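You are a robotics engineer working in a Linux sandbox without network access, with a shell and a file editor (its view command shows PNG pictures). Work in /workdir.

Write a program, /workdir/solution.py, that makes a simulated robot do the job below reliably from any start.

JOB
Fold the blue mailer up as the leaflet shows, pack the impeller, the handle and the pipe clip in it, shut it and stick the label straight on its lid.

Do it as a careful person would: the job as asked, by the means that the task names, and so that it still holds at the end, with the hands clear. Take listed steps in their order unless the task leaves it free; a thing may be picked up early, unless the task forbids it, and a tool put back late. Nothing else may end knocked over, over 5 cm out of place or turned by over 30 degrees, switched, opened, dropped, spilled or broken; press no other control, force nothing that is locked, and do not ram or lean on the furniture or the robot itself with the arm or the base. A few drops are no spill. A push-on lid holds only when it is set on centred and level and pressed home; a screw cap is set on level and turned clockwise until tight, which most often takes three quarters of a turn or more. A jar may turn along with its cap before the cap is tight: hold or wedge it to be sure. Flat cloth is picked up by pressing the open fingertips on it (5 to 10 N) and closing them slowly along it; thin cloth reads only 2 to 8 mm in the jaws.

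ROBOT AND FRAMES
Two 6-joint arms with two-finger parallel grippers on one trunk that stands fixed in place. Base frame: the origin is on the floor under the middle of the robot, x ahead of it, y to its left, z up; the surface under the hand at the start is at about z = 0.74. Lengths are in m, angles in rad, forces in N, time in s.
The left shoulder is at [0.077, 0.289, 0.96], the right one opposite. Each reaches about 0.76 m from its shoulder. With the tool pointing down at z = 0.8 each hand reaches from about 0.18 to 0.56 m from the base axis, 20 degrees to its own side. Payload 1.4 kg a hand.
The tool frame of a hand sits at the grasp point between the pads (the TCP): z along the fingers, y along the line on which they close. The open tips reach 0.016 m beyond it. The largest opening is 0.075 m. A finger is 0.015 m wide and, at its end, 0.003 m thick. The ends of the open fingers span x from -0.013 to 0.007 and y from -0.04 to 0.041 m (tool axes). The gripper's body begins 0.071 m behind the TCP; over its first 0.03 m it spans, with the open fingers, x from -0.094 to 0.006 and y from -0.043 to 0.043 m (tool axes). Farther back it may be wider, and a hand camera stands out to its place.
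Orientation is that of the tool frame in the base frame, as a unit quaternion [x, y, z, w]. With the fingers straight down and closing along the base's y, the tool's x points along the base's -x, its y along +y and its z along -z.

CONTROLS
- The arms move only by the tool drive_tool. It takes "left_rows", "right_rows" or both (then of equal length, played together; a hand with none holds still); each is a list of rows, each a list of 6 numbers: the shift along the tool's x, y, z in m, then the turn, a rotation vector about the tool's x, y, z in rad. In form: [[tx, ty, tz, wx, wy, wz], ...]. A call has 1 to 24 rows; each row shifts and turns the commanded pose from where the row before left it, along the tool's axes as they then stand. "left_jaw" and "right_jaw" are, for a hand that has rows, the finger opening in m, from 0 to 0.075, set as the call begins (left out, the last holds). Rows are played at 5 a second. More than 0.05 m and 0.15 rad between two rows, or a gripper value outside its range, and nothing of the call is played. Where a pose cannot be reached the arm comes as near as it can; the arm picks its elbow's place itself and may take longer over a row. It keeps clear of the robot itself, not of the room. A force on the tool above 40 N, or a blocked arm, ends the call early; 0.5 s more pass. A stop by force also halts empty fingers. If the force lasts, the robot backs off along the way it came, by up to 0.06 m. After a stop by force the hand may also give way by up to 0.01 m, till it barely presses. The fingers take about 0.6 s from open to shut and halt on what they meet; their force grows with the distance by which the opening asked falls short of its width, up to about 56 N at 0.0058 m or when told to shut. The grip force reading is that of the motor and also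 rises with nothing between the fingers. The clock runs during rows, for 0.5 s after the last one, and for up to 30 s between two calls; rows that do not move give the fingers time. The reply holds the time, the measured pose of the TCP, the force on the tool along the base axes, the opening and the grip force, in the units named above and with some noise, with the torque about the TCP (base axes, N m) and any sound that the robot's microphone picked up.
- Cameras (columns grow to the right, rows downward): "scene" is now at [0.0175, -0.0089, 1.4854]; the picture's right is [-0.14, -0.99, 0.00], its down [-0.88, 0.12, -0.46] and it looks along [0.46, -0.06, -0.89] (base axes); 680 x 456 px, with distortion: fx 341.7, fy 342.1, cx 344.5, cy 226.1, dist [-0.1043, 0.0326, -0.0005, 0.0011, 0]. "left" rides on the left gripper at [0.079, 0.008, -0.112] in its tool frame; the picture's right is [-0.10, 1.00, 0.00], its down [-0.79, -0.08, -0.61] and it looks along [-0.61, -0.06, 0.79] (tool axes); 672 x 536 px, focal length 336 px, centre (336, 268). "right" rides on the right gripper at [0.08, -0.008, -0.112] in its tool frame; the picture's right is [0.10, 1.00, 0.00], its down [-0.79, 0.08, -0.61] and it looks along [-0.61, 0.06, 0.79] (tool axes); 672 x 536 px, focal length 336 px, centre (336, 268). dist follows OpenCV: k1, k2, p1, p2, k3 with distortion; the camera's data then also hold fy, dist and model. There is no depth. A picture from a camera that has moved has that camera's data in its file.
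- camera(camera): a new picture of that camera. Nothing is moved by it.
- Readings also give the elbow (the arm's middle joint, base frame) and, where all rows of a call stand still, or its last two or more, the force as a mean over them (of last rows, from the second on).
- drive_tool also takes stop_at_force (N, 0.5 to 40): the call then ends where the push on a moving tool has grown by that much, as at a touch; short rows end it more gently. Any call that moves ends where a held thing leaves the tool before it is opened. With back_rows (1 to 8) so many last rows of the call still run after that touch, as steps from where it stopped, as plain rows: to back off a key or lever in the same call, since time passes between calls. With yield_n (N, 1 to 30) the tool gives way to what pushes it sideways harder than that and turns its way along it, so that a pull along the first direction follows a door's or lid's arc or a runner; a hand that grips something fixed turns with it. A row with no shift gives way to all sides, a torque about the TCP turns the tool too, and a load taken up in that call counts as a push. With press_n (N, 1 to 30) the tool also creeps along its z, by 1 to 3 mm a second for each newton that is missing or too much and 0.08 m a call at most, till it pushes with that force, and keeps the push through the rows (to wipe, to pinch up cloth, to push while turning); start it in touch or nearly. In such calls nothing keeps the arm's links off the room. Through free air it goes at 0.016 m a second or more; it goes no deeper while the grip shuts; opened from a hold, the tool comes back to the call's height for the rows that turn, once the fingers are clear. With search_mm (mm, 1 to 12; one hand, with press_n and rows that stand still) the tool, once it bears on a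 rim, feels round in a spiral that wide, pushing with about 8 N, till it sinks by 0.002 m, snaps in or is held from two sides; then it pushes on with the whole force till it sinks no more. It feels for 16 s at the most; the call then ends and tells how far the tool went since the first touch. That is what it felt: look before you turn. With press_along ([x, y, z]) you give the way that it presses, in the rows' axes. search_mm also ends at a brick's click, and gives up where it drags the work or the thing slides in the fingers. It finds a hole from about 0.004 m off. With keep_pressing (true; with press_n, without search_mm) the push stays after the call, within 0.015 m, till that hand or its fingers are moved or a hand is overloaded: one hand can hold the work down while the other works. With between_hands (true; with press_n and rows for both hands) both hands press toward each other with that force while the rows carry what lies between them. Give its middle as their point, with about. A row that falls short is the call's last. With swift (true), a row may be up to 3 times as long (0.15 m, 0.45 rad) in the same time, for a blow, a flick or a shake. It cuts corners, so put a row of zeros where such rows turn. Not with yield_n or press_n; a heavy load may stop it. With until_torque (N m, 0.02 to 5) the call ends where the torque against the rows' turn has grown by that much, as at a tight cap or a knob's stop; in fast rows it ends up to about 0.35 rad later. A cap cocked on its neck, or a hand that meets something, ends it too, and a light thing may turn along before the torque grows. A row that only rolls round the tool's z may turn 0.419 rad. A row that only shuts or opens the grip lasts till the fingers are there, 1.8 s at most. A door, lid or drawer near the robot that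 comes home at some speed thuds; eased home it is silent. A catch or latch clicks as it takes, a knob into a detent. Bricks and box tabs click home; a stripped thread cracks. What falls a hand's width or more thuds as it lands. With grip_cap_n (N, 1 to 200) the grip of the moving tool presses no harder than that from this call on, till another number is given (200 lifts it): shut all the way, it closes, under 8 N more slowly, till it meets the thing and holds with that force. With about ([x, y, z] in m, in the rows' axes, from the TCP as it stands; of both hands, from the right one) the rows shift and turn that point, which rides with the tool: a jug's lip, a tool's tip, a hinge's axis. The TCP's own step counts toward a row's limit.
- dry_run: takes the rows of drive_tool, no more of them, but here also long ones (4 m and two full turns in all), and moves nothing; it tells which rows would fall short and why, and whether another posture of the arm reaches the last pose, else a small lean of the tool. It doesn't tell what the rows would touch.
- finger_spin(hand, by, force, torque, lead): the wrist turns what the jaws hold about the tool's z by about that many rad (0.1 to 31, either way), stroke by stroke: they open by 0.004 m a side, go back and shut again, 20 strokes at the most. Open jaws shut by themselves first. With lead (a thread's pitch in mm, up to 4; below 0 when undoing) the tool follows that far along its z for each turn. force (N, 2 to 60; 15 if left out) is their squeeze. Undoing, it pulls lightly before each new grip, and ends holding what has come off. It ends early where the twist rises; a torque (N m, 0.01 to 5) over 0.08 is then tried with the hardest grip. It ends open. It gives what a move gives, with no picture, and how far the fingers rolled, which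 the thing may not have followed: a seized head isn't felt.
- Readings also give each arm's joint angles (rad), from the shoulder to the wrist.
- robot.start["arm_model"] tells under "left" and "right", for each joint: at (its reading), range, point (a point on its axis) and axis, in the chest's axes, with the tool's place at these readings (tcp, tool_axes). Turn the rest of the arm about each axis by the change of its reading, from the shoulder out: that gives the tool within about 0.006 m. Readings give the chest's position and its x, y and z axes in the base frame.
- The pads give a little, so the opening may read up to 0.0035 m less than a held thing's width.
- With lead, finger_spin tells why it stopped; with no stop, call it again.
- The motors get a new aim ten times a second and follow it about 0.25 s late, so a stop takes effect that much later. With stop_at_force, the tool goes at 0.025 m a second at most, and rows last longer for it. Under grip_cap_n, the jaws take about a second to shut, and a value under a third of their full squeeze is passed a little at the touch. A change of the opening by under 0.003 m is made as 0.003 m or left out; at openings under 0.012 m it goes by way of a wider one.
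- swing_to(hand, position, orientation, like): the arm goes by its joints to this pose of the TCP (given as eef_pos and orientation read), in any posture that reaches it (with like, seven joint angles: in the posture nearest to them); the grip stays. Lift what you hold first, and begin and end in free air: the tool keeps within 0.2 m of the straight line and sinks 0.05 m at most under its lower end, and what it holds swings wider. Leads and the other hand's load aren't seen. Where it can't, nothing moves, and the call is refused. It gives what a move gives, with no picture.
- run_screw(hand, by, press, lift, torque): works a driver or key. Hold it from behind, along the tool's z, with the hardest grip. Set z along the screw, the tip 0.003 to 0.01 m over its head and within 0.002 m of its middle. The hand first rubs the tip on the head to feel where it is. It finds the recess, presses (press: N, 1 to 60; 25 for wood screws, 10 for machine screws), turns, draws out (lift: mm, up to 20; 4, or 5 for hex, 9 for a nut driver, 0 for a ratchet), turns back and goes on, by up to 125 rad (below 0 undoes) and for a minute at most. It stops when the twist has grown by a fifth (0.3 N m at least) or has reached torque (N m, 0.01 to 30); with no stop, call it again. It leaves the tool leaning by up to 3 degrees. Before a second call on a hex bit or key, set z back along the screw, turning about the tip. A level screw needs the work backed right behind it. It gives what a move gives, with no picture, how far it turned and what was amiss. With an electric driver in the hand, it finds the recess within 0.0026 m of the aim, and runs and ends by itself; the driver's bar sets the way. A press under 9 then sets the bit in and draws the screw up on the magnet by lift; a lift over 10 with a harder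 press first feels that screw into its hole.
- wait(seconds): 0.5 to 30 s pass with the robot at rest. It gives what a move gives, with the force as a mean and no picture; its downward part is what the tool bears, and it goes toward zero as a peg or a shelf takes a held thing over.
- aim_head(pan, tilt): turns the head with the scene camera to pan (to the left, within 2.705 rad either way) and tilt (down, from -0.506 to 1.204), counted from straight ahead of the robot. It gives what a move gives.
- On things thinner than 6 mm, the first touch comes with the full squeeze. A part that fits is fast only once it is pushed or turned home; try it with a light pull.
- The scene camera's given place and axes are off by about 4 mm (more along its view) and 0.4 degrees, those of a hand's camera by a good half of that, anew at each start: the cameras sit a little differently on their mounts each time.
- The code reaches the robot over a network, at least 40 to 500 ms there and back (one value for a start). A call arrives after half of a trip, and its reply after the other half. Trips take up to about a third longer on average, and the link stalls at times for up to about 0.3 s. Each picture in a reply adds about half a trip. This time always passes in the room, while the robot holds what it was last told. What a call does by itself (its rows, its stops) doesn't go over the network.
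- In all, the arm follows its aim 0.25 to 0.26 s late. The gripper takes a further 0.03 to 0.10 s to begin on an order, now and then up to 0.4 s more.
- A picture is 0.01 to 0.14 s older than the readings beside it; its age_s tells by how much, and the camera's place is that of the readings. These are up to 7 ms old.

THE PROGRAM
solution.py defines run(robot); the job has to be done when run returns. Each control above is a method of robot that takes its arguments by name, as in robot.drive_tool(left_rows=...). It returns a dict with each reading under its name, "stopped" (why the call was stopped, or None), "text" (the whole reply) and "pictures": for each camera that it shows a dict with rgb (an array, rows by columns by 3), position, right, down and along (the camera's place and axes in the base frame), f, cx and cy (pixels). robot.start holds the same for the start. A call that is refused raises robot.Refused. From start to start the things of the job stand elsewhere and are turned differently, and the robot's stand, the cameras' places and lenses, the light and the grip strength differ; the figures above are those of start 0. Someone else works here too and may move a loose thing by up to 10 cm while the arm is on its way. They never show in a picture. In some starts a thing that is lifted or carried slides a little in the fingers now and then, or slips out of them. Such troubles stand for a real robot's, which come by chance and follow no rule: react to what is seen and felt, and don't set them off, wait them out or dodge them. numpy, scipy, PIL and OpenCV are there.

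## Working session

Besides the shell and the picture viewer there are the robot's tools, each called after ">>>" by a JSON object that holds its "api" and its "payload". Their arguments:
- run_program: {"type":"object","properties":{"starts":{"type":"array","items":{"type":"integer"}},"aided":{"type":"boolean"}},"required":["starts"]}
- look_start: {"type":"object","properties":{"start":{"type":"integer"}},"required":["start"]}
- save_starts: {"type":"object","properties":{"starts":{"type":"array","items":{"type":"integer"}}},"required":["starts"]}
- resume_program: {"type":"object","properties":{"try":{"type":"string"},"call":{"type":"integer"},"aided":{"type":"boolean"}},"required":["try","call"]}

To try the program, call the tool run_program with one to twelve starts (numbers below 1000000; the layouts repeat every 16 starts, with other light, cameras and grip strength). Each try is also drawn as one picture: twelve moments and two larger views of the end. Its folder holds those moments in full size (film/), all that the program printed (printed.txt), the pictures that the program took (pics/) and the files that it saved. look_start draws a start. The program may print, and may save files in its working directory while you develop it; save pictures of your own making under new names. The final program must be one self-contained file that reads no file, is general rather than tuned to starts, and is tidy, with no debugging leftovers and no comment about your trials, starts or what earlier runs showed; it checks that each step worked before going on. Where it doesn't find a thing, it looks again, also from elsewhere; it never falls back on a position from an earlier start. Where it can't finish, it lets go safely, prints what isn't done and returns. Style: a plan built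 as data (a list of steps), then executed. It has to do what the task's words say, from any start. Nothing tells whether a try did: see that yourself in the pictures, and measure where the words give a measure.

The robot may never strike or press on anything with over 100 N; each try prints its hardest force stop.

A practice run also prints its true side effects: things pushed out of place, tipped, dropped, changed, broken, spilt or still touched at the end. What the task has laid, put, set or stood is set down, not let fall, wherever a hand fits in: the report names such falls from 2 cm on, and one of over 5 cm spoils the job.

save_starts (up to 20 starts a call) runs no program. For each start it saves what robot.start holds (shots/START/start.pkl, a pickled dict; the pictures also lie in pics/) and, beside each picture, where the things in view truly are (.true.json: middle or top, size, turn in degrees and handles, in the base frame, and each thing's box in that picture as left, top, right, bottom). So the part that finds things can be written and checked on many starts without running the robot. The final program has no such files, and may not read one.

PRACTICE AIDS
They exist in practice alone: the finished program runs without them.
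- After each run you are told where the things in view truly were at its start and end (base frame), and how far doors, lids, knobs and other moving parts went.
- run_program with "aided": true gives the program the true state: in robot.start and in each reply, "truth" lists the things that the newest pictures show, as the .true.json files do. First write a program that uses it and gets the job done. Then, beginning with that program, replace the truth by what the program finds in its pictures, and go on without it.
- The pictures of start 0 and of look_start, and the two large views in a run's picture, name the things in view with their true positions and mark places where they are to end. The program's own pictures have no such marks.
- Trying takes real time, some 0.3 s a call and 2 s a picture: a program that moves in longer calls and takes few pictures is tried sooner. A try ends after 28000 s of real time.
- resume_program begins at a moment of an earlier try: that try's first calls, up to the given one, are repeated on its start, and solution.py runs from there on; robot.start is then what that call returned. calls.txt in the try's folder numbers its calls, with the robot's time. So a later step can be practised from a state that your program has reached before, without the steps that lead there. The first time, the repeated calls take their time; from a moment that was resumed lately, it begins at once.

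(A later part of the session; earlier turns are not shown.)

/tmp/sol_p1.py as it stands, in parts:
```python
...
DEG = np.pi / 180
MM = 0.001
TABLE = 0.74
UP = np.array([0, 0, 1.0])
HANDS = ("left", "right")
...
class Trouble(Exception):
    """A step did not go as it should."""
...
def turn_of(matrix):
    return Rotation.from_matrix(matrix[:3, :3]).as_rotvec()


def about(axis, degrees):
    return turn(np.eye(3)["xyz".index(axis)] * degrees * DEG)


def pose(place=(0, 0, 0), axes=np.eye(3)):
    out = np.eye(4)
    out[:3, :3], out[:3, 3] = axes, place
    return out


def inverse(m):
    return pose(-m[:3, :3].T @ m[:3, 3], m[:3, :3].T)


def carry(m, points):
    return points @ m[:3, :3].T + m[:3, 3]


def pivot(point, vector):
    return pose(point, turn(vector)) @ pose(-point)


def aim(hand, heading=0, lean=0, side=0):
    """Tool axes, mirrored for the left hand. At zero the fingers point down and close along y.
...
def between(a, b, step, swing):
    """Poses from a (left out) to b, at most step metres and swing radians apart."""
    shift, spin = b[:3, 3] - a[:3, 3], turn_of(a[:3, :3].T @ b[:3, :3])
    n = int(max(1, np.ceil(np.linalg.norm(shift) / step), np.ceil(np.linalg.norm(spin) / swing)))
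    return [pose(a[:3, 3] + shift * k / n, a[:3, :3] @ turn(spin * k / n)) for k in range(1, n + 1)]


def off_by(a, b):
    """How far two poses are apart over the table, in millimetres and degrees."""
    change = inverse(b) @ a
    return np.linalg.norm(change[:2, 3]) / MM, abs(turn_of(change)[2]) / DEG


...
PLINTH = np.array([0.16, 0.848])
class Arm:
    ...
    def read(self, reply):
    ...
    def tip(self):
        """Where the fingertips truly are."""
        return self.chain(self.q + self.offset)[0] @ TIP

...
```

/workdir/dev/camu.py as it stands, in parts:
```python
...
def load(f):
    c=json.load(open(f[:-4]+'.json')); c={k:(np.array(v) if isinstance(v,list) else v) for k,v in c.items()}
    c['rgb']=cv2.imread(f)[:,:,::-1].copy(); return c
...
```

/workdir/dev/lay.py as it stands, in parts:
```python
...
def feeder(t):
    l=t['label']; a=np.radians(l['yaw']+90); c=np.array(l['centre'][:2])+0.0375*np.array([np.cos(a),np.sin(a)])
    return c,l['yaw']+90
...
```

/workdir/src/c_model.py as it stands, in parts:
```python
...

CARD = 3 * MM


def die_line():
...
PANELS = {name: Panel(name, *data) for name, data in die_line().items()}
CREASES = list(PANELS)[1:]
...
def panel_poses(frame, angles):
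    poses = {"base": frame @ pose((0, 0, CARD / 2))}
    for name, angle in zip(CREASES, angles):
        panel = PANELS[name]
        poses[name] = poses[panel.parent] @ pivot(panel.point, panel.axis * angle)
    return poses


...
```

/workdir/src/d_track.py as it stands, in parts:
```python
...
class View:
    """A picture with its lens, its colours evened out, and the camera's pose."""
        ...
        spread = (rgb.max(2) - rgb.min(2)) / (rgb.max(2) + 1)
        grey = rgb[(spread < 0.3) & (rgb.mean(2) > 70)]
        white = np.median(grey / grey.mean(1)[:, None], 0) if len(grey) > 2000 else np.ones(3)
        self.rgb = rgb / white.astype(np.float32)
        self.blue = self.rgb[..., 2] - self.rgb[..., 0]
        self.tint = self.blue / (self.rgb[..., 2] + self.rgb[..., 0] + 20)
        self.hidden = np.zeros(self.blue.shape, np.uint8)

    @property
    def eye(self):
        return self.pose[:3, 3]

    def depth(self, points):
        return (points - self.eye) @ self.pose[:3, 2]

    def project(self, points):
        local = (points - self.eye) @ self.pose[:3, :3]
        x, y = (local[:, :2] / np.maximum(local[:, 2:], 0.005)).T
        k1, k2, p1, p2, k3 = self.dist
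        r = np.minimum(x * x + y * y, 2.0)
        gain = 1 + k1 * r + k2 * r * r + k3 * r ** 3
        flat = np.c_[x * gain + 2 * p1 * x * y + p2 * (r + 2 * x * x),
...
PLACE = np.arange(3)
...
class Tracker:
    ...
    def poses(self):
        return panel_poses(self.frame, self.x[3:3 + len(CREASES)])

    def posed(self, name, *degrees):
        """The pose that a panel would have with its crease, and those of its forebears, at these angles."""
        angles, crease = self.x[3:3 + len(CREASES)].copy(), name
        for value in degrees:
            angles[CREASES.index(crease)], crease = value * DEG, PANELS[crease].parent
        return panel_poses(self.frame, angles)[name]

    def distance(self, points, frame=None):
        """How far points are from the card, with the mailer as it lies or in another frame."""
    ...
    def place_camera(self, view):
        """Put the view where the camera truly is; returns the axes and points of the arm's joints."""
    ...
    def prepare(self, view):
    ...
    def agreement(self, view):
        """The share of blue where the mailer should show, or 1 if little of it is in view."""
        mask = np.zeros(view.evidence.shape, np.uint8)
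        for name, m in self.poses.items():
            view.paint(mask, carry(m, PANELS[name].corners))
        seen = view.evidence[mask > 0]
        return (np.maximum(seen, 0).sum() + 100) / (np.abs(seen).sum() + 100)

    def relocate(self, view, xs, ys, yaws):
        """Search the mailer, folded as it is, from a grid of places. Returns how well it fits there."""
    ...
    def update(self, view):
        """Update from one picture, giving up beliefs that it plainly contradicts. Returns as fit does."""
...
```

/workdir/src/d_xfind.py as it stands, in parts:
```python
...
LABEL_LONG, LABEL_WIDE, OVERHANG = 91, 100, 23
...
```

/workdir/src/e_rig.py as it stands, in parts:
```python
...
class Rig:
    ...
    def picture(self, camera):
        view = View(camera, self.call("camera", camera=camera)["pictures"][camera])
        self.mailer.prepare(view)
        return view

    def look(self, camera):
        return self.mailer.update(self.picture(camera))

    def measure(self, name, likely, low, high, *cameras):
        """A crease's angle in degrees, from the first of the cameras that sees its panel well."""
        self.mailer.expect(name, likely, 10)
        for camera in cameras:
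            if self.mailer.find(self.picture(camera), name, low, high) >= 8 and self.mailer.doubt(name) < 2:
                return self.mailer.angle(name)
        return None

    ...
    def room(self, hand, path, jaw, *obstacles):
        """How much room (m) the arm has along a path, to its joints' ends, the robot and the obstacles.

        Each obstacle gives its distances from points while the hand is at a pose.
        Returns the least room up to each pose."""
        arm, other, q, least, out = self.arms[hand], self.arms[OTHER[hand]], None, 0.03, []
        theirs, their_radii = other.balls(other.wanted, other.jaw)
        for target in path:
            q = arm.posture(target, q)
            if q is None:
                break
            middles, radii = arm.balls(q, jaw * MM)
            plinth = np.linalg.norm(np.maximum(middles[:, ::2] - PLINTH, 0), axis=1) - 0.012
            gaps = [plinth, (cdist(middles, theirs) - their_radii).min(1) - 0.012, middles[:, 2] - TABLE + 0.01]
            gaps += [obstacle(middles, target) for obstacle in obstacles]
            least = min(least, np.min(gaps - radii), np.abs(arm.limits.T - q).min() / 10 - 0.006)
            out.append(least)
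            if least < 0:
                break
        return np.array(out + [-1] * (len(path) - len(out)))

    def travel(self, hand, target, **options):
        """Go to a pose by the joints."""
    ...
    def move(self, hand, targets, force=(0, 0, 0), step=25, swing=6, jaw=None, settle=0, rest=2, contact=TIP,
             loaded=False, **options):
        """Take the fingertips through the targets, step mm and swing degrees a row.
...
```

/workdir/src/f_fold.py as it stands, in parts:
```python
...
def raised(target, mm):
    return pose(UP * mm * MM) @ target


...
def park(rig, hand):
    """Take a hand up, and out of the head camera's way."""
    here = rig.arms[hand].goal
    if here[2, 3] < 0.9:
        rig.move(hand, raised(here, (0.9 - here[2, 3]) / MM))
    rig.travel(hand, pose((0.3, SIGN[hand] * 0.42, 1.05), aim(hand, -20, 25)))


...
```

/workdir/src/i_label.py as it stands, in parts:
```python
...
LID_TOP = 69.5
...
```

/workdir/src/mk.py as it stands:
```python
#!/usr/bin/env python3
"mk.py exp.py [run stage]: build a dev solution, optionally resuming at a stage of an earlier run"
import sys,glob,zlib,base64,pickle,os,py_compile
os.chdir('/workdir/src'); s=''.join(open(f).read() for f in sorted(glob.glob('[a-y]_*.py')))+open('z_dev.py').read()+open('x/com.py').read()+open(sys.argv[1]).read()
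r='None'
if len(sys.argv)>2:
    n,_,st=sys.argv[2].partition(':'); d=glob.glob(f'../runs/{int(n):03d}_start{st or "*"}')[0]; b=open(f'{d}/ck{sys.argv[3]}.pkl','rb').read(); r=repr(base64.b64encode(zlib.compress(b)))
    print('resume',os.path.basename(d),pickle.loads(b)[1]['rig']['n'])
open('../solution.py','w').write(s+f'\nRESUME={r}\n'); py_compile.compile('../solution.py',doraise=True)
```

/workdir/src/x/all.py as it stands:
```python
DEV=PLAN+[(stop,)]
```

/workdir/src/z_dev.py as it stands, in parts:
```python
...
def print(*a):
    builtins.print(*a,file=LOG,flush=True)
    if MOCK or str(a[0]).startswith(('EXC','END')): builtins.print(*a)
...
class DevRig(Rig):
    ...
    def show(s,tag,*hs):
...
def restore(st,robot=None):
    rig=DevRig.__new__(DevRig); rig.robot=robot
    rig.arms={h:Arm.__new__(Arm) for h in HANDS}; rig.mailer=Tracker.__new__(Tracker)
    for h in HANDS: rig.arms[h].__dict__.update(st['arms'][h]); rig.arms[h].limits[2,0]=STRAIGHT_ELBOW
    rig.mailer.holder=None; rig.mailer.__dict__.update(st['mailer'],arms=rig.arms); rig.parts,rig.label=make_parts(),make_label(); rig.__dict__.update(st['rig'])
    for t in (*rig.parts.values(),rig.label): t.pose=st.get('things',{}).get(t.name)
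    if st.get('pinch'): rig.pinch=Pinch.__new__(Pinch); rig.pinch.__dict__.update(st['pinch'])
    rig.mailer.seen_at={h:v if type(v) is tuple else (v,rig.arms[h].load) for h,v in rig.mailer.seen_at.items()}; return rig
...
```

View /tmp/m.png

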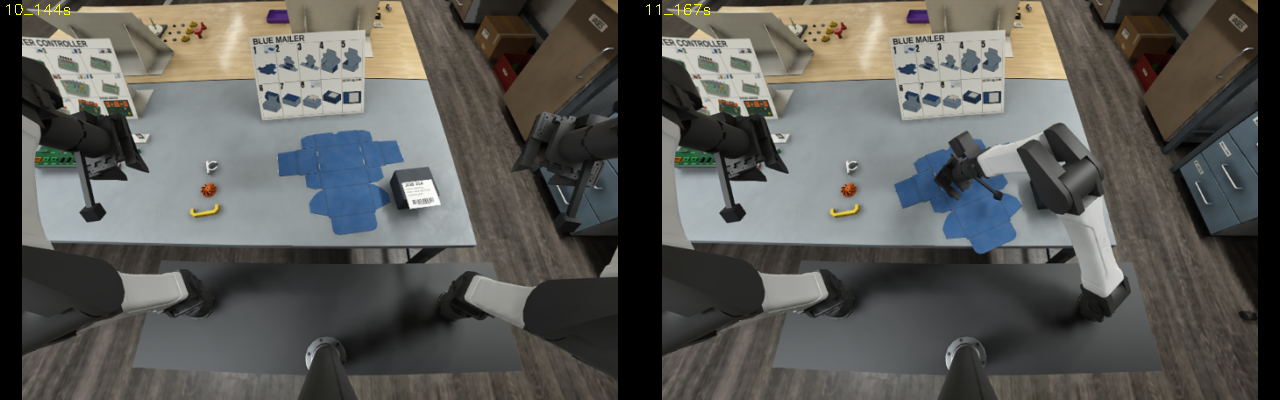

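```bash
cd /workdir/src && cat g_parts.py h_shut.py
```

```text
# ---------------------------------------------------------------- the parts

class Handling:
    """How the left hand takes a part (mm, degrees, in the part's frame), and where it goes in the mailer."""

    def __init__(self, at, heading, width, lean, home, tilt, turns):
        self.width, self.lean, self.turns, self.jaw = width, lean, turns, min(75, width + 29)
        self.grips = [pose((0, at * MM, 0), about("z", heading + flip)) for flip in (0, 180)]
        self.round = len(turns) > 3
        self.home = pose(np.multiply(home[:3], MM), about("z", home[3]) @ about("x", tilt)) @ inverse(self.grips[0])


HANDLING = {
    "impeller": Handling(0, 0, 53, 24, (-14, -30, 8, 0), -12, range(0, 360, 30)),
    "handle": Handling(9.5, 0, 11, 20, (41, 0, 13, -90), 27, (0, 25, -25)),
    "pipe clip": Handling(2.5, -90, 41, 24, (-13, 36, 7, 0), 10, (0, 18, -18)),
}
CLEAR_OF_FOLDING = 0.345
SHELF = [(x, y) for y in (0.41, 0.51) for x in (0.44, 0.34, 0.54)]


def on_table(part):
    return pose((*part.pose[:2, 3], TABLE), part.pose[:3, :3])


def outline_of(part, place):
    return carry(place, np.vstack([outline for outline, _ in part.shapes]))


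def to_other_parts(rig, part, points):
    others = np.vstack([outline_of(other, on_table(other)) for other in rig.parts.values() if other is not part])
    return cdist(points[:, :2], others[:, :2]).min()


def is_packed(rig, part):
    return np.all(np.abs(carry(inverse(rig.mailer.frame), part.pose[:3, 3])[:2]) < (0.05, 0.075))


def find_part(rig, part):
    """Look for a part with the head's camera, then with the left hand's from several places."""
    places = [(0.4, 0.3), (0.3, 0.1), (0.5, 0.1), (0.5, 0.45), (0.3, 0.45), rig.mailer.x[:2] - (0.03, 0)]
    if part.search(rig.picture("scene"), (0.42, 0.15), (0.27, 0.42)):
        return
    for x, y in places:
        rig.travel("left", pose((x, y, 1.0), aim("left", 60, 0)), jaw=75)
        if part.search(rig.picture("left"), (x, y), 0.16):
            return
    raise Trouble(f"the {part.name} is nowhere to be seen")


def carried(start, end, rise):
    """The way of the fingertips with a part between two places. The hand turns by the front."""
    first, last = (np.arctan2(-m[1, 0], -m[0, 0]) for m in (start, end))
    middle = pose((start + end)[:3, 3] / 2, turn(UP * (last - first) / 2) @ start[:3, :3])
    return [raised(place, rise) for place in (start, middle, end)]


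def plan_carry(rig, part, places, leans):
    """The grip on a part, and one of the places for it, that leave the arm most room; or None."""
    how, options = HANDLING[part.name], []

    def room(place, jaw):
        return rig.room("left", [raised(place, 100), place], jaw,
                        lambda points, at: rig.mailer.distance(points) + 0.012 + (at is not place))[-1]

    for grip, lean in product(how.grips, leans):
        grip = grip @ pose(axes=aim("left", 0, lean))
        fingers = np.outer((1, -1), (0, how.jaw / 2 + 3, 0)) * MM
        for yaw in how.turns:
            start = on_table(part) @ pivot(grip[:3, 3], UP * yaw * DEG) @ grip
            tips = carry(start, fingers)
            spare = min(room(start, how.jaw), to_other_parts(rig, part, tips) - 0.003, rig.mailer.distance(tips).min() + 0.003, 0.015)
            cost = 2e-4 * abs(lean - leans[0]) + 0.002 * start[0, 0] + (0 if how.round else 6e-4 * abs(yaw))
            if spare > 0:
                options.append((spare - cost, len(options), start, grip))
    for *_, start, grip in sorted(options, reverse=True):
        for place in places:
            if room(place @ grip, how.width + 9) > 0:
                return start, place @ grip
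    return None


def pick_up(rig, part, plan):
    """Grip the part where it lies now. Returns the fingertips' pose at its new place, or None if it can't go there."""
    how, arm = HANDLING[part.name], rig.arms["left"]
    for _ in range(4):
        chosen, before = plan(), on_table(part)
        if chosen is None:
            return None
        start, end = chosen
        rig.travel("left", raised(start, 100), jaw=how.jaw, settle=1)
        view = rig.picture("left")
        if not (part.search(view, before[:2, 3], 0.03, 0.65) or part.search(view, before[:2, 3], 0.14)):
            raise Trouble(f"the {part.name} isn't where it was")
        if how.round:
            part.pose[:3, :3] = before[:3, :3]
        rig.show(f"  seen {part.score:.2f} {(part.pose-before)[:2,3]*1e3} {off_by(on_table(part), before)[1]:.0f} {rig.part(part)}")
        if np.all(np.less(off_by(on_table(part), before), (20, 15))):
            break
    start = on_table(part) @ inverse(before) @ start
    rig.move("left", raised(start, 24), step=15, settle=1)
    rig.move("left", [raised(start, 5), start], step=5, force=[(0, 0, 0), -UP], settle=1)
    rig.move("left", start, jaw=0, grip_cap_n=22, force=-UP, rest=9)
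    rig.call("camera", camera="left"); rig.show(f"  gripped {(arm.tip-start)[:3,3]*1e3} j{arm.jaw*1e3:.1f}/{arm.squeeze:.0f} {rig.part(part)}")
    if not -6 < arm.jaw / MM - how.width < 15:
        raise Trouble(f"the fingers have missed the {part.name}")
    return end


def set_down(rig, part, end):
    arm = rig.arms["left"]
    rig.move("left", raised(end, 12), step=10, settle=2, loaded=True)
    rig.move("left", [raised(end, 3), raised(end, -1)], step=3, force=[(0, 0, 0), -3 * UP], loaded=True)
    rig.call("camera", camera="left"); rig.show(f"  down {(arm.tip-end)[:3,3]*1e3} j{arm.jaw*1e3:.1f}/{arm.squeeze:.0f} {rig.part(part)}")
    rig.move("left", end, jaw=arm.jaw / MM + 9, grip_cap_n=200, rest=4)


def shelve(rig, name):
    """Set a part down aside, turned the way that suits packing."""
    part, how = rig.parts[name], HANDLING[name]
    places = []
    for (x, y), facing in product(SHELF, (30, 100)):
        grip = pose((x, y, TABLE), about("z", facing))
        place = grip @ inverse(how.grips[0])
        if to_other_parts(rig, part, outline_of(part, place)) > 0.03:
            if rig.room("left", [raised(grip @ pose(axes=aim("left", 0, how.lean)), up) for up in (100, 0)], how.jaw)[-1] > 0.008:
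                places.append(place)
    end = pick_up(rig, part, lambda: plan_carry(rig, part, places, (15, 0, 30, -15)))
    if end is None:
        raise Trouble(f"the left hand can't reach the {name}")
    way = carried(rig.arms["left"].goal, end, 32)
    rig.move("left", way[0], step=8, loaded=True)
    rig.move("left", way[1:], step=22, swing=7, loaded=True)
    set_down(rig, part, end)
    rig.move("left", raised(end, 100), step=15)
    if not part.search(rig.picture("left"), end[:2, 3], 0.05, 0.6):
        raise Trouble(f"the {name} isn't where it was set down")
    rig.show(f"  shelved {part.score:.2f} {rig.part(part)}")


def clear_away(rig, name):
    part = rig.parts[name]
    if outline_of(part, on_table(part))[:, 1].min() < CLEAR_OF_FOLDING:
        shelve(rig, name)


def pack(rig, name):
    """Set a part down on the mailer's floor."""
    part, how = rig.parts[name], HANDLING[name]

    def plan():
        return plan_carry(rig, part, [rig.mailer.frame @ how.home], [how.lean])

    end = pick_up(rig, part, plan)
    if end is None:
        shelve(rig, name)
        end = pick_up(rig, part, plan)
    if end is None:
        raise Trouble(f"the left hand can't take the {name} into the mailer")
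    local = inverse(rig.mailer.frame) @ end

    def place(up):
        inward = (local[:3, 3] - (-0.035, 0, 0)) * (1, 1, 0) * np.interp(up, [12, 80], [0, 0.5])
        return raised(rig.mailer.frame @ pose(-inward) @ local, up)

    gate = beside(rig, "left", place(80), -15, 240 - local[1, 3] / MM, 0)
    way = carried(rig.arms["left"].goal, raised(gate, -45), 45)
    rig.move("left", way[0], step=10, loaded=True)
    rig.move("left", [*way[1:], place(80)], step=22, swing=7, settle=1, loaded=True)
    rig.look("left")
    rig.show(f"  over {rig.part(part)}", "left")
    rig.move("left", [place(76), place(38)], step=10, settle=1, loaded=True)
    set_down(rig, part, place(0))
    rig.move("left", [place(38), place(90)], step=12)
    rig.mailer.shaken(4, 2)
    view = rig.picture("left")
    rig.mailer.update(view)
    found = part.search(view, place(0)[:2, 3], 0.04, 0.45)
    rig.show(f"  packed {found} {part.score:.2f} {rig.part(part)}")
    rig.move("left", raised(gate, 20))
# ---------------------------------------------------------------- shutting

def grip_wall(rig, hand):
    """Hold the box by the front end of a side wall."""
    def place(up):
        return rig.spot(hand, -25 - up / 4, 85, 49 + up, 0, 42)

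    arm = rig.arms[hand]
    rig.move(hand, [beside(rig, hand, place(90), 0, 40, 0), place(50)], jaw=36, settle=1)
    rig.look(hand)
    rig.move(hand, [place(30), place(0)], step=10, settle=2)
    rig.move(hand, place(0), jaw=7, rest=5)
    rig.show("wall gripped", hand)
    if arm.jaw < 8 * MM or arm.squeeze < 10:
        raise Trouble(f"the {hand} hand has missed the side wall")
    bear_down(rig, hand, 6)
    rig.mailer.shaken(2, 1)
    rig.look(hand)
    rig.mailer.ride(hand)


def fold_tuck(rig, hand):
    """Swing the tuck flap level in a pinch."""
    s = SIGN[hand]
    grip = pose(np.array([270, s * 48, 0]) * MM, about("y", 90) @ aim(hand, 90, 55))

    def place(tuck, lid, back=0):
        return rig.mailer.posed("tuck", tuck, lid) @ grip @ pose((0, 0, -back * MM))

    def now(back):
        return place(rig.mailer.angle("tuck"), rig.mailer.angle("lid"), back)

    rig.move(hand, [now(110), now(55)], jaw=40, settle=1)
    rig.look(hand)
    rig.move(hand, now(0), step=10, settle=1)
    rig.move(hand, now(0), jaw=0, rest=5)
    rig.move(hand, [place(a, -a / 20) for a in range(10, 101, 9)], force=-UP, swing=5)
    rig.call("camera", camera=hand); rig.show("level", hand)
    rig.wait(5)
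    rig.move(hand, [place(a, -2) for a in (85, 70, 55)], swing=5)
    rig.move(hand, place(55, -2), jaw=30, rest=3)
    rig.move(hand, place(55, -2, 70), step=12)
    rig.move(hand, rig.spot(hand, 0, 170, 200, 45, 20, 20))
    rig.mailer.expect("lid", 0, 6)
    rig.measure("tuck", settles(96), 20, 115, hand, "scene")


def fold_wing(rig, hand):
    """Swing a lid wing under the tuck flap, until it rests square to the lid."""
    def attitude(b):
        return np.interp(b, [30, 110], [0, -25]), np.interp(b, [30, 110], [14, 0]), 66

    arc = Arc(rig, hand, hand + " wing", 184, SIGN[hand] * 119, 6, attitude)
    top, kept = 161, rig.mailer.angle(arc.name)
    for _ in range(3):
        start = min(60, kept - 18)
        rig.move(hand, [beside(rig, hand, arc.place(start), 0, out, up) for out, up in ((70, 40), (48, 12))], jaw=0, settle=1)
        rig.look(hand)
        rig.move(hand, arc.place(start), step=10, settle=1)
        reached = arc.follow(start, top)
        rig.wait(6)
        arc.back_to(reached, 65)
        rig.move(hand, [arc.place(50, 30), rig.spot(hand, -10, 125, 215, 90, 5, -15)])
        rig.mailer.shaken(2, 1)
        rig.mailer.expect("lid", rig.mailer.angle("lid"), 5)
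        kept = rig.measure(arc.name, settles(reached), -12, 110, hand, "scene")
        if kept is None:
            kept = settles(reached)
        if kept > 88.5:
            return
        top = min(168, reached + (92 - kept) / 0.8)
    raise Trouble(f"the {arc.name} springs back to {kept:.0f} degrees")


def roof(rig, hand, lid, tuck, reach, pitch):
    """The fingertips' places, one reach mm down the tuck flap and the other behind the lid."""
    near = carry(rig.mailer.posed("tuck", tuck, lid), np.array([234.3 + reach, 0, -1.5]) * MM)
    across, face = rig.along(cos(pitch), 0, sin(pitch)), rig.mailer.posed("lid", lid)
    return near, near + across * ((face[:3, 3] - near) @ face[:3, 2] - 1.5 * MM) / (across @ face[:3, 2])


def shut_lid(rig, hand):
    """With a finger on the lid and one on the tuck flap, lead the flap in behind the front wall."""
    arm, shift = rig.arms[hand], np.zeros(3)

    def place(tip, pitch, beside):
        return pose(tip + rig.along(cos(pitch), 0, sin(pitch)) * beside * MM,
                    rig.mailer.frame[:3, :3] @ aim(hand, 90, 8, -pitch))

    def lead(target, jaw, force):
        rig.move(hand, pose(shift) @ target, step=5, swing=4, jaw=jaw, force=-force * UP)
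        shift[:] = np.clip(shift + 0.6 * (target - arm.tip)[:3, 3], -0.012, 0.012)

    def start():
        return place(roof(rig, hand, rig.mailer.angle("lid"), rig.mailer.angle("tuck"), 42, 0)[0], 0, 29)

    rig.move(hand, [beside(rig, hand, start(), 0, 60, 50), raised(start(), 35)], jaw=56, settle=1)
    rig.look(hand)
    rig.move(hand, raised(start(), 8), settle=1)
    for lid, tuck, reach, pitch in ((6, 70, 42, 0), (14, 85, 43, 0), (22, 98, 43, 0), (30, 110, 43, 0), (40, 118, 43, 8),
                                    (50, 120, 43, 16), (58, 119, 41, 22), (66, 116, 36, 27)):
        near, far = roof(rig, hand, lid, tuck, reach, pitch)
        jaw = 56 if tuck < 95 else np.linalg.norm(far - near) / MM
        lead(place(near, pitch, jaw / 2), jaw, 2)
        rig.call("camera", camera=hand); rig.show(f"roof {lid} {tuck} {jaw:.0f} {shift*1e3}", hand)
    spot = carry(inverse(rig.mailer.posed("lid", lid)), far)
    for lid, pitch, wider in ((71, 10, 0), (77, 5, 14), (84, 5, 22), (91, 5, 22), (94, 5, 22)):
        lead(place(carry(rig.mailer.posed("lid", lid), spot), pitch, -(jaw + wider) / 2), jaw + wider, 3)
        rig.call("camera", camera=hand); rig.show(f"down {lid} {shift*1e3}", hand)
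    rig.wait(8)
    rig.move(hand, [raised(arm.tip, 20), raised(arm.tip, 90)], step=8)
    rig.mailer.expect("tuck", 90, 4)
    rig.measure("lid", 86, 20, 95, hand, "scene")
```

```bash
cd /workdir/src && cat i_label.py; sed -n '/^class Thing/,/^def fit_sheet/p' d_xfind.py
```

```text
# ---------------------------------------------------------------- the label

LIP = 30.3
LID_TOP = 69.5
LABEL_HOME = pose(np.array([-42.5, -17, LID_TOP]) * MM)
FAR_EDGE = np.array([LABEL_LONG * MM, 0, 0])


class Pinch:
    """The right hand's hold on a front corner of the label: which corner, and how the hand comes to it."""

    def __init__(self, corner, skew, flip, rise):
        self.corner, self.rise = corner, rise
        self.reach = min(18, 24 * cos(rise))
        self.jaw = min(75, 2 * (self.reach * sin(rise) + 8) / cos(rise))
        self.on_lip = pose((-self.reach * MM, corner * 42 * MM, 0), about("z", skew) @ about("y", 90) @ about("z", 90 * flip))

    def place(self, label, rise, back=0):
        """The fingertips' pose with the label's lip bent up by rise degrees."""
        return label @ pose((LIP * MM, 0, 0), about("y", rise)) @ self.on_lip @ pose((0, 0, -back * MM))

    def peel(self, label):
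        """The way that prises the corner up and draws the label off sideways."""
        hinge = np.array([0, self.corner * 30 * MM, 0])
        return [self.place(label @ pose(np.array([0, -self.corner * inward, up]) * MM)
                           @ pivot(hinge, (self.corner * roll * DEG, 0, 0)), self.rise)
                for inward, up, roll in ((0, 2, 20), (6, 20, 20), (15, 45, 10), (20, 80, 0))]

    def lay(self, home, slope, rise, up=0):
        """The fingertips' pose with the label's far edge at its place, and the label sloping up from it."""
        return self.place(raised(home, up) @ pivot(FAR_EDGE, (0, slope * DEG, 0)), rise - slope)


def plan_pinch(rig, home):
    """The pinch, and the lip's rise on the lid, that leave the right arm most room at both ends."""
    label, options = rig.label.pose, []
    for corner, skew, flip in product((1, -1), (0, -15, 15, -30, 30, -45), (-1, 1)):
        ends = [[], []]
        for rise in (30, 45, 60):
            pinch = Pinch(corner, skew, flip, rise)
            path = [pinch.place(label, rise, 25), pinch.place(label, rise), *pinch.peel(label)]
            room = rig.room("right", path, pinch.jaw, partial(to_feeder, rig))[-1]
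            ends[0].append((min(room, 0.012) - rise * 1e-4, rise, pinch))
            path = [pinch.lay(home, rise, rise, 40), pinch.lay(home, 16, rise), pinch.lay(home, 16, rise) @ pose((0, 0, -0.045))]
            ends[1].append((min(rig.room("right", path, 14)[-1], 0.012) - rise * 1e-4, rise))
        (first, _, pinch), (second, rise) = max(ends[0]), max(ends[1])
        options.append((min(first, second) - abs(skew) * 5e-5 - 0.001 * (corner < 0), len(options), pinch, rise))
    room, _, pinch, rise = max(options)
    if room < -0.012:
        raise Trouble("the right hand can't reach the label")
    rig.show(f"pinch {room*1e3:.1f} corner {pinch.corner} rise {pinch.rise} {rise} z {pinch.on_lip[:3,2]*10} x {pinch.on_lip[:3,0]*10}")
    return pinch, rise


def see_label(rig, hand):
    """The label's pose on its feeder, as the hand's camera sees it."""
    found, share = fit_sheet(rig.picture(hand), rig.label.pose, LABEL, (12, 12, 10, 3, 3, 4))
    rig.show(f"  label {share:.2f} {(inverse(rig.label.pose)@found)[:3,3]*1e3} {turn_of(inverse(rig.label.pose)@found)/DEG}")
    if share < 0.55:
        raise Trouble("the label isn't where it was")
    rig.label.pose = found
    return found


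def label_miss(rig, hand, slope):
    """How the label's far edge lies off its place on the lid, as a level move in the base frame; or None."""
    view = rig.picture(hand)
    rig.mailer.fit(view)
    meant = rig.mailer.frame @ LABEL_HOME @ pose(FAR_EDGE)
    tilted = meant @ pose(axes=about("y", slope))
    found, share = fit_sheet(view, tilted, oblong(-LABEL_LONG, 0, LABEL_WIDE / 2), (7, 7, 2, 4, 1 + slope / 5, 4))
    across = found[:3, 1]
    level = pose((*found[:2, 3], meant[2, 3]), turn(UP * np.arctan2(-across[0], across[1])))
    rig.show(f"  miss {share:.2f} {(inverse(meant)@found)[:3,3]*1e3} {turn_of(inverse(meant)@level)[2]/DEG:.1f} {turn_of(inverse(meant)@found)/DEG} {rig.lab()}")
    return level @ inverse(meant) if share > 0.4 else None


def take_label(rig):
    """Pinch a corner of the label's lip and peel the label off its feeder."""
    hand, arm = "right", rig.arms["right"]
    pinch, rig.lay_rise = plan_pinch(rig, rig.mailer.frame @ LABEL_HOME)
    rig.pinch, label = pinch, rig.label.pose
    rig.travel(hand, pinch.peel(label)[-1], jaw=pinch.jaw)
    label = see_label(rig, hand)
    rig.move(hand, [raised(pinch.place(label, pinch.rise, 25), 25), pinch.place(label, pinch.rise, 25)], step=12, settle=1)
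    label = see_label(rig, hand)
    rig.move(hand, pinch.place(label, pinch.rise), step=6, settle=2)
    rig.call("camera", camera=hand)
    rig.move(hand, arm.goal, jaw=0, rest=6)
    path = pinch.peel(label)
    for target, pull in zip(path, (3, 3, 1, 0)):
        rig.move(hand, target, step=4, swing=4, force=pull * UP, loaded=True)
        rig.call("camera", camera=hand); rig.show(f"peel {(arm.tip-target)[:3,3]*1e3} {rig.lab()}", hand)


def lay_label(rig):
    """Set the label's far edge on the lid, trim its place under the other hand's camera, and lay it down."""
    hand, other, arm, pinch, rise = "right", "left", rig.arms["right"], rig.pinch, rig.lay_rise
    rig.travel(hand, pinch.lay(rig.mailer.frame @ LABEL_HOME, rise + 12, rise, 45), loaded=True)
    rig.mailer.fit(rig.picture(hand))
    home = rig.mailer.frame @ LABEL_HOME
    rig.move(hand, [pinch.lay(home, rise + 12, rise, 8), pinch.lay(home, 30, rise, 2)], step=10, settle=1, loaded=True)
    rig.travel(other, rig.at(24, 28, LID_TOP + 60, aim(other, 95, 25)), jaw=0)
    for _ in range(4):
        miss = label_miss(rig, other, 28)
        if miss is None or np.all(np.less(off_by(miss @ home, home), (2, 1))):
            break
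        home = inverse(miss) @ pose((arm.tip - arm.goal)[:3, 3] * (1, 1, 0)) @ home
        rig.move(hand, pinch.lay(home, 30, rise, 2), step=4, swing=2, settle=2, loaded=True)
    rig.move(hand, [pinch.lay(home, slope, rise) for slope in (23, 16)], step=3, settle=1, loaded=True)
    label_miss(rig, other, 14)
    hold(rig, other, 28, -20 + pinch.corner * 25, (95, 25, 0), 12, LID_TOP, over=30)
    rig.move(hand, pose(arm.tip[:3, 3], arm.goal[:3, :3]), jaw=12, rest=4)
    rig.move(hand, [arm.goal @ pose((0, 0, -back * MM)) for back in (15, 45)], step=4, force=[-3 * arm.goal[:3, 2], (0, 0, 0)])
    rig.call("camera", camera=hand); rig.show(f"out {rig.lab()}", hand, other)
    let_go(rig, other, 60)
    park(rig, other)
    park(rig, hand)


def press_label(rig):
    """Dab the label down all over with the open fingertips, from the far edge to the lip."""
    hand = "left"
    rig.travel(hand, rig.at(0, 15, LID_TOP + 70, aim(hand, 95, 25)), jaw=75)
    miss = label_miss(rig, hand, 0)
    if miss is None:
        raise Trouble("the label doesn't show on the lid")
    label = inverse(rig.mailer.frame) @ miss @ rig.mailer.frame @ LABEL_HOME

    def dab(x, y, up):
        return rig.mailer.frame @ label @ pose(np.array([x, y, up]) * MM, aim(hand, 30, 20))

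    rig.move(hand, dab(76, 0, 50), jaw=38, settle=1)
    rig.mailer.fit(rig.picture(hand))
    for x, y in product((76, 45, 15), (20, 0, -20)):
        rig.move(hand, dab(x, y, 14), step=12, settle=1)
        rig.move(hand, [dab(x, y, 2), dab(x, y, 0), dab(x, y, 0)], step=4, force=np.outer((0, 4, 8), -UP), rest=4)
        rig.show(f"dab", hand)
        rig.move(hand, dab(x, y, 14), step=6)
    rig.move(hand, rig.at(0, 15, LID_TOP + 70, aim(hand, 95, 25)), jaw=75)
    rig.mailer.shaken(3, 1.5)
    label_miss(rig, hand, 0)
    park(rig, hand)
class Thing:
    """Something with a known outline (mm) at a known height, and where it was last seen."""

    def __init__(self, name, test, height, shapes, yaws=range(0, 360, 6), margin=7):
        self.name, self.test, self.height, self.yaws, self.margin = name, test, height, yaws, margin
        self.shapes = [(np.c_[outline, np.zeros(len(outline))] * MM, value) for outline, value in shapes]
        self.radius = max(np.linalg.norm(outline, axis=1).max() for outline, _ in self.shapes)
        self.pose = None

    def search(self, view, centre, reach, least=0.72):
        """Look for it within reach of the centre. Returns whether it is there."""
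        def stamps(yaws):
            made = {}
            for yaw in yaws:
                stamp = chart.stamp([(outline @ about("z", yaw).T, value) for outline, value in self.shapes],
                                    self.radius + (self.margin + 3) * MM)
                edge = np.ones((2 * int(self.margin * MM / chart.cell) + 1,) * 2, np.uint8)
                made[yaw] = stamp, cv2.dilate((np.abs(stamp) > 0.1).astype(np.float32), edge)
            return made

        evidence = self.test(view)
        chart = Chart(view, self.height, centre, np.add(reach, self.radius), 2.5 * MM)
        _, x, y, yaw = chart.match(evidence, stamps(self.yaws))
        chart = Chart(view, self.height, (x, y), self.radius + 0.02, MM)
        self.score, x, y, yaw = chart.match(evidence, stamps(yaw + np.arange(-6, 7, 1.5)))
        if self.score > least:
            self.pose = pose((x, y, self.height), about("z", yaw))
        return self.score > least


def make_parts():
    bar = [(47.5, -15), (47.5, 4), (36.5, 15), (-36.5, 15), (-47.5, 4), (-47.5, -15),
           (-36.5, -15), (-36.5, -1), (-31, 4), (31, 4), (36.5, -1), (36.5, -15)]
    plate = [(-27, -20), (27, -20), (27, -12), (-27, -12)]
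    clasp = ring(20.5, 118, 422, 2.5) + ring(15, 422, 118, 2.5)
    return {part.name: part for part in (
        Thing("handle", partial(coloured, 38, 68), TABLE + 9 * MM, [(bar, 1)]),
        Thing("impeller", partial(coloured, 4, 36), TABLE + 7 * MM, [(ring(26.5, 0, 360), 1)], yaws=[0]),
        Thing("pipe clip", white, TABLE + 15 * MM, [(plate, 1), (clasp, 1)]))}


LABEL_LONG, LABEL_WIDE, OVERHANG = 91, 100, 23
LABEL = oblong(0, LABEL_LONG, LABEL_WIDE / 2)
FEEDER_TOP = TABLE + 75 * MM


def make_label():
    """The label on its feeder. Its origin is the middle of the edge that stands out."""
    shapes = [(oblong(-16, OVERHANG + 100, 68), -1), (LABEL, 1)]
    return Thing("label", printed, FEEDER_TOP, shapes, range(-54, 55, 6), margin=0)


def fit_sheet(view, place, outline, sigma):
```

```bash
cd /workdir/src && cp -r /workdir/src /workdir/dev/src_091 && cat > g_shove.py <<'E'


# ---------------------------------------------------------------- sliding the mailer

NEAREST, FARTHEST, LEFTMOST, ON_TABLE = 0.11, 0.63, 0.37, 0.27
SPOTS = [(0, 0, LID_TOP), (30, 0, 3), (180, 0, 3), (0, 122, 3), (0, -122, 3), (-20, 0, 3), (-90, 0, 3)]
EDGES = [((x, s * y, z), (nx, s * ny, 0)) for s in (1, -1) for x, y, z, nx, ny in (
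    (52, 205, 0, 1, 0), (-52, 205, 0, -1, 0), (256, 72.6, 0, 0, 1), (190, 135.7, 0, 0, 1), (-83, 137, 0, 0, 1),
    (58, 72, 50, 1, 0), (-58, 72, 50, -1, 0), (42, 90, 50, 0, 1), (-42, 90, 50, 0, 1))]


def to_feeder(rig, points, k=0):
    local = carry(inverse(rig.label.pose), points) - ((OVERHANG + 60) * MM, 0, -0.05)
    return np.linalg.norm(np.maximum(np.abs(local) - (0.06, 0.06, 0.05), 0), axis=1)


def wide_of_robot(points, k):
    """The distance from the robot's plinth, less what the arm gives when it presses."""
    return np.linalg.norm(np.maximum(points[:, ::2] - PLINTH - (0, 0.02), 0), axis=1) - 0.015


def on_card(rig, point):
    return rig.mailer.distance(carry(rig.mailer.frame, np.multiply([point], MM)))[0] < 0.005


def footing(rig):
    """In the mailer's frame: its rim, the middle of its weight, and the radius at which it rubs on the table."""
    poses = panel_poses(np.eye(4), rig.mailer.creases)
    corners = [carry(poses[name], panel.corners) for name, panel in PANELS.items()]
    areas = [cv2.contourArea(panel.corners[:, :2].astype(np.float32)) for panel in PANELS.values()]
    middle = np.average([points.mean(0) for points in corners], 0, areas) * (1, 1, 0)
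    low = np.array([point for point in np.vstack(corners) if point[2] < 0.008])
    rim = np.vstack([carry(poses[name], panel.rim[::4, :3]) for name, panel in PANELS.items()])
    return rim, middle, np.linalg.norm(low - middle, axis=1).mean()


def trespass(rig, rim):
    """By how much the card is too near the robot, the leaflet, the parts or the feeder."""
    return max(0, NEAREST - rim[:, 0].min(), rim[:, 0].max() - FARTHEST, rim[:, 1].max() - LEFTMOST,
               0.015 - to_feeder(rig, rim).min())


def follow(rig, frames, points, press):
    """The hand, and its poses, that keep up longest with points (mm) of the mailer as it goes through the frames."""
    best = (0, 0, None, [])
    for lean, heading, hand in product((15, 0, 30), (0, 30, -30, 60, 90, -60), HANDS):
        path = [pose(carry(frame, np.multiply(point, MM)), aim(hand, heading, lean)) for frame, point in zip(frames, points)]
        room = rig.room(hand, [raised(path[0], 90), *path], 0, partial(to_feeder, rig), wide_of_robot,
                        lambda balls, k: rig.mailer.distance(balls, frames[max(0, k - 1)]) + 0.004 * (press < 5))[1:]
        n = int((room > 0.002).sum())
        if n and (n, room[n - 1]) > best[:2]:
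            best = (n, room[n - 1], hand, path[:n])
            if n == len(frames) and room[-1] > 0.008:
                break
    return best[2:]


def plan_push(rig, goal):
    """A push at an edge that turns the mailer toward the goal's heading: hand, path, press, frames. Or None."""
    frame, (rim, middle, radius) = rig.mailer.frame, footing(rig)
    wanted = turn_of(goal @ inverse(frame))[2]
    angles = np.linspace(0, wanted, 2 + int(abs(wanted) / 0.1))[:11]
    options, best = [], (0, None)

    def cost(place, angle):
        return abs(wanted - angle) / DEG + 40 * np.linalg.norm(carry(place, middle) - carry(goal, middle))

    for point, out in EDGES:
        lever = np.cross(out, np.multiply(point, MM) - middle)[2]
        if lever * wanted > 0 and on_card(rig, point):
            hub = middle + np.cross(out, UP) * radius ** 2 / lever
            frames = [frame @ pivot(hub, UP * angle) for angle in angles]
            faults = [trespass(rig, carry(place, rim)) + max(0, ON_TABLE - carry(place, np.multiply(point, MM))[0]) * 9
                      for place in frames]
            gains = [cost(frame, 0) - cost(*pair) for pair in zip(frames, angles)] - 1000 * np.maximum.accumulate(faults)
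            options.append((gains.max(), point, out, frames[:gains.argmax() + 1], gains))
    for most, point, out, frames, gains in sorted(options, key=lambda option: -option[0]):
        if most > best[0]:
            press, gaps = (0, (26, 8)) if point[2] else (4, (17, 5))
            frames = [frame, *frames]
            hand, path = follow(rig, frames, [point + np.multiply(out, gaps[k > 0]) for k in range(len(frames))], press)
            if len(path) > 2 and gains[len(path) - 2] > best[0]:
                best = gains[len(path) - 2], (hand, path, press, frames[:len(path)])
    return best[1]


def plan_drag(rig, goal):
    """A drag with the fingertips pressed on the card that takes its middle to the goal's. As plan_push."""
    rim, middle, _ = footing(rig)
    start, best = rig.mailer.frame, (None, [], 0, [])
    frames = [start, *between(start, pose(carry(goal, middle) - carry(start, middle)) @ start, 0.03, 1)]
    gap = min(0.015, to_feeder(rig, carry(start, rim)).min() - MM)
    for frame in frames:
        while to_feeder(rig, carry(frame, rim)).min() < gap:
            frame[1, 3] += 0.005
    for spot in SPOTS:
        if on_card(rig, spot) and carry(start, np.multiply(spot, MM))[0] > ON_TABLE and len(best[1]) < len(frames):
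            hand, path = follow(rig, frames, [spot] * len(frames), 12)
            if len(path) > max(1, len(best[1])):
                way = (path[-1] - path[0])[:3, 3]
                path[-1] = pose(way * (0.08 + 0.003 / np.linalg.norm(way))) @ path[-1]
                best = hand, path, 12, frames[:len(path)]
    return best if best[0] else None


def stroke(rig, hand, path, press, frames):
    """Come down where the path begins and follow it, pressing down; then see where the mailer has got to."""
    arm = rig.arms[hand]
    rig.show(f"stroke {hand} {press} {carry(inverse(frames[0]),path[0][:3,3])*1e3} {path[0][:3,2]*10} to {frames[-1][:2,3]*1e3} {turn_of(frames[-1])[2]/DEG:.0f}")
    rig.travel(hand, raised(path[0], 90), jaw=0)
    rig.look(hand)
    path = [rig.mailer.frame @ inverse(frames[0]) @ place for place in path]
    rig.move(hand, raised(path[0], 9), step=15, settle=1)
    rig.move(hand, [path[0]] * 2, step=3, force=np.outer((min(press, 4), press), -UP))
    ways = np.diff([place[:3, 3] for place in path], axis=0)
    ways /= np.linalg.norm(ways, axis=1)[:, None]
    rig.move(hand, path[1:], step=10, force=min(press * 0.6, 4) * ways - press * UP)
    rig.show(f"  end {(arm.tip-arm.goal)[:3,3]*1e3}")
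    rig.mailer.x[PLACE] = *frames[-1][:2, 3], turn_of(frames[-1])[2]
    here = pose(arm.tip[:3, 3], arm.goal[:3, :3])
    rig.move(hand, [here, pose(0.012 * UP - 0.008 * ways[-1] * (press < 5)) @ here], step=4, force=[-press / 4 * UP, (0, 0, 0)])
    park(rig, hand)
    rig.find_again(0.03, 12)
    rig.show("shoved")


def shove(rig, x, y, yaw, within=(12, 3)):
    """Slide the mailer to a place on the table, to within so many mm and degrees."""
    goal = pose((x, y, TABLE), about("z", yaw))
    for _ in range(14):
        middle = pose(footing(rig)[1])
        away, turned = np.greater(off_by(rig.mailer.frame @ middle, goal @ middle), within)
        chosen = (turned and plan_push(rig, goal)) or (away and plan_drag(rig, goal))
        if not chosen:
            break
        stroke(rig, *chosen)
    if np.any(np.greater(off_by(rig.mailer.frame, goal), np.multiply(within, 2))):
        raise Trouble("the mailer doesn't slide to its place")
E
python3 - <<'E'
import re
def sub(f,a,b,n=1):
    s=open(f).read(); assert s.count(a)>=1,(f,a); open(f,'w').write(s.replace(a,b) if n==0 else s.replace(a,b,n))
sub('i_label.py','LID_TOP = 69.5\n','')
sub('c_model.py','CARD = 3 * MM\n','CARD = 3 * MM\nLID_TOP = 69.5\n')
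sub('e_rig.py','for target in path:\n            q = arm.posture','for k, target in enumerate(path):\n            q = arm.posture')
sub('e_rig.py','obstacle(middles, target)','obstacle(middles, k)')
sub('e_rig.py','while the hand is at a pose.','while the hand is at the k-th pose.')
sub('g_parts.py','lambda points, at: rig.mailer.distance(points) + 0.012 + (at is not place))','lambda points, k: rig.mailer.distance(points) + 0.012 + (k == 0))')
sub('d_track.py','self.x[3:3 + len(CREASES)])','self.creases)',0)
sub('d_track.py','self.x[3:3 + len(CREASES)].copy(), name','self.creases.copy(), name')
sub('d_track.py','''    @property
    def poses(self):''','''    @property
    def creases(self):
        return self.x[3:3 + len(CREASES)]

    @property
    def poses(self):''')
sub('e_rig.py','''    def measure(self,''','''    def find_again(self, reach, swing):
        """Search the mailer round the place where it should be, so many metres and degrees either way."""
        x, y, yaw = (self.mailer.x[PLACE] + np.outer((-1, 0, 1), (reach, reach, swing * DEG))).T
        if self.mailer.relocate(self.picture("scene"), x, y, yaw / DEG) < 0.8:
            raise Trouble("the mailer isn't where it should be")

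    def measure(self,''')
E
cat > /tmp/agree.py <<'E'
import sys,glob,pickle,numpy as np
sys.path.insert(0,'/workdir'); import solution as S
for d in sys.argv[1:]:
  out=[]
  for f in sorted(glob.glob(f'/workdir/runs/{d}*/look*.pkl')):
    c,pic,st,fresh=pickle.load(open(f,'rb')); k=S.restore(st).mailer
    if not k.x[:2].any(): continue
    v=S.View(c,pic); k.prepare(v); x,cov=k.x.copy(),k.cov.copy(); k.update(v); a=k.agreement(v)
    k.x,k.cov=x.copy(),cov.copy(); k.x[1]+=0.05; k.place_camera(v); k.update(v); b=k.agreement(v); moved=np.linalg.norm(k.x[:2]-x[:2])*1e3
    out.append(f"{f[-7:-4]}{c[0]} {a:.2f}/{b:.2f},{moved:.0f}")
  print(d,' | '.join(out))
E
./mk.py x/all.py; cd /tmp; (python3 /tmp/agree.py 078 090 > /tmp/ag1.txt &  python3 /tmp/agree.py 074 089 073 > /tmp/ag2.txt; wait); cat /tmp/ag1.txt /tmp/ag2.txt
```

```text
078 367s 0.97/0.97,12 | 370l 0.98/0.98,0 | 376l 0.99/0.99,1 | 379r 0.89/0.89,0 | 399r 0.97/0.94,51 | 400s 0.96/0.96,1 | 403r 0.98/0.98,22 | 420r 0.97/0.98,17 | 424r 0.98/0.98,11 | 438r 0.97/0.98,17 | 443r 0.97/0.99,23 | 449r 0.98/0.98,18 | 452l 0.96/0.91,26 | 469l 0.95/0.95,0 | 475l 0.96/0.96,2 | 508l 0.96/0.96,50 | 510s 0.95/0.95,1
090 370s 0.97/0.97,0 | 371s 0.97/0.97,0 | 372s 0.97/0.97,0 | 373s 0.97/0.97,0 | 376l 0.97/0.96,1 | 392l 0.95/0.95,20 | 395l 0.96/0.89,20 | 405l 0.91/0.91,1 | 415l 0.95/0.95,2 | 419l 1.00/1.00,50 | 430l 0.94/0.94,50 | 438l 0.93/0.93,2 | 443l 1.00/1.00,50 | 454l 0.88/0.88,16 | 464l 0.88/0.88,0
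074 279r 0.98/0.98,15 | 280s 0.96/0.96,3 | 283s 0.95/0.95,1 | 286r 0.99/1.00,5 | 302r 0.97/0.97,36 | 305r 0.98/0.99,20 | 322r 0.97/0.96,50 | 325r 0.99/0.99,12
089 551r 0.98/0.96,20 | 555l 0.78/0.88,56 | 559l 0.77/0.86,56 | 562l 0.73/0.81,56 | 580l 0.63/0.70,61 | 583l 0.46/0.55,79 | 621l 0.60/0.70,64
073 115l 0.98/0.97,49 | 122l 0.98/0.98,50 | 124l 0.98/0.91,51 | 129r 0.99/0.99,2 | 139s 0.98/0.98,5 | 144r 0.99/0.99,3 | 162s 0.97/0.97,6 | 165r 0.98/0.98,4 | 171r 0.98/0.97,39 | 172s 0.96/0.96,2 | 175l 0.99/0.98,16 | 183s 0.96/0.96,0 | 186l 0.99/0.99,6 | 211l 0.97/0.93,50 | 214l 0.98/0.98,6 | 230l 0.98/0.98,11 | 234l 0.98/0.93,31 | 242s 0.95/0.95,1 | 245l 0.98/0.98,6
```

```bash
cd /workdir && cut -c1-200 runs/091_start9/log.txt; cat runs/091_start9/printed.txt | cut -c1-600 | tail -5; ls -la --time-style=full-iso runs/091_start0/ck0.pkl runs/091_start0/ck14.pkl runs/091_start1/ck0.pkl runs/091_start1/log.txt runs/091_start15/ck0.pkl | cut -c30-
```

```text
== 0 look_round @0 t=0.0
found 0.98 [0.82, 0.98, 0.97] #9 box(331,40,-4) e(2,-9,-0) 
== 1 clear_away impeller @9 t=8.4
== 2 clear_away handle @9 t=8.4
  seen 0.89 [ 0.4 14.4] 4 T[434. 305. 748.] y166 t0 e[3.3 4.8] #12 
  gripped [2.6 3.6 0.5] j0.0/39 T[487. 226. 748.] y160 t0 e[-49.7  83.8] #18 
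EXC Trouble('the fingers have missed the handle') [('clear_away', 1655), ('shelve', 1639), ('pick_up', 1617)]
END 2 18
EXC Trouble('the fingers have missed the handle') [('clear_away', 1655), ('shelve', 1639), ('pick_up', 1617)]
END 2 18
2 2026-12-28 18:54:53.235867998 +0000 runs/091_start0/ck0.pkl
5 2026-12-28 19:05:42.662894414 +0000 runs/091_start0/ck14.pkl
1 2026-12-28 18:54:53.295065069 +0000 runs/091_start1/ck0.pkl
9 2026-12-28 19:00:52.763851852 +0000 runs/091_start1/log.txt
1 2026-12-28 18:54:53.566805070 +0000 runs/091_start15/ck0.pkl
```

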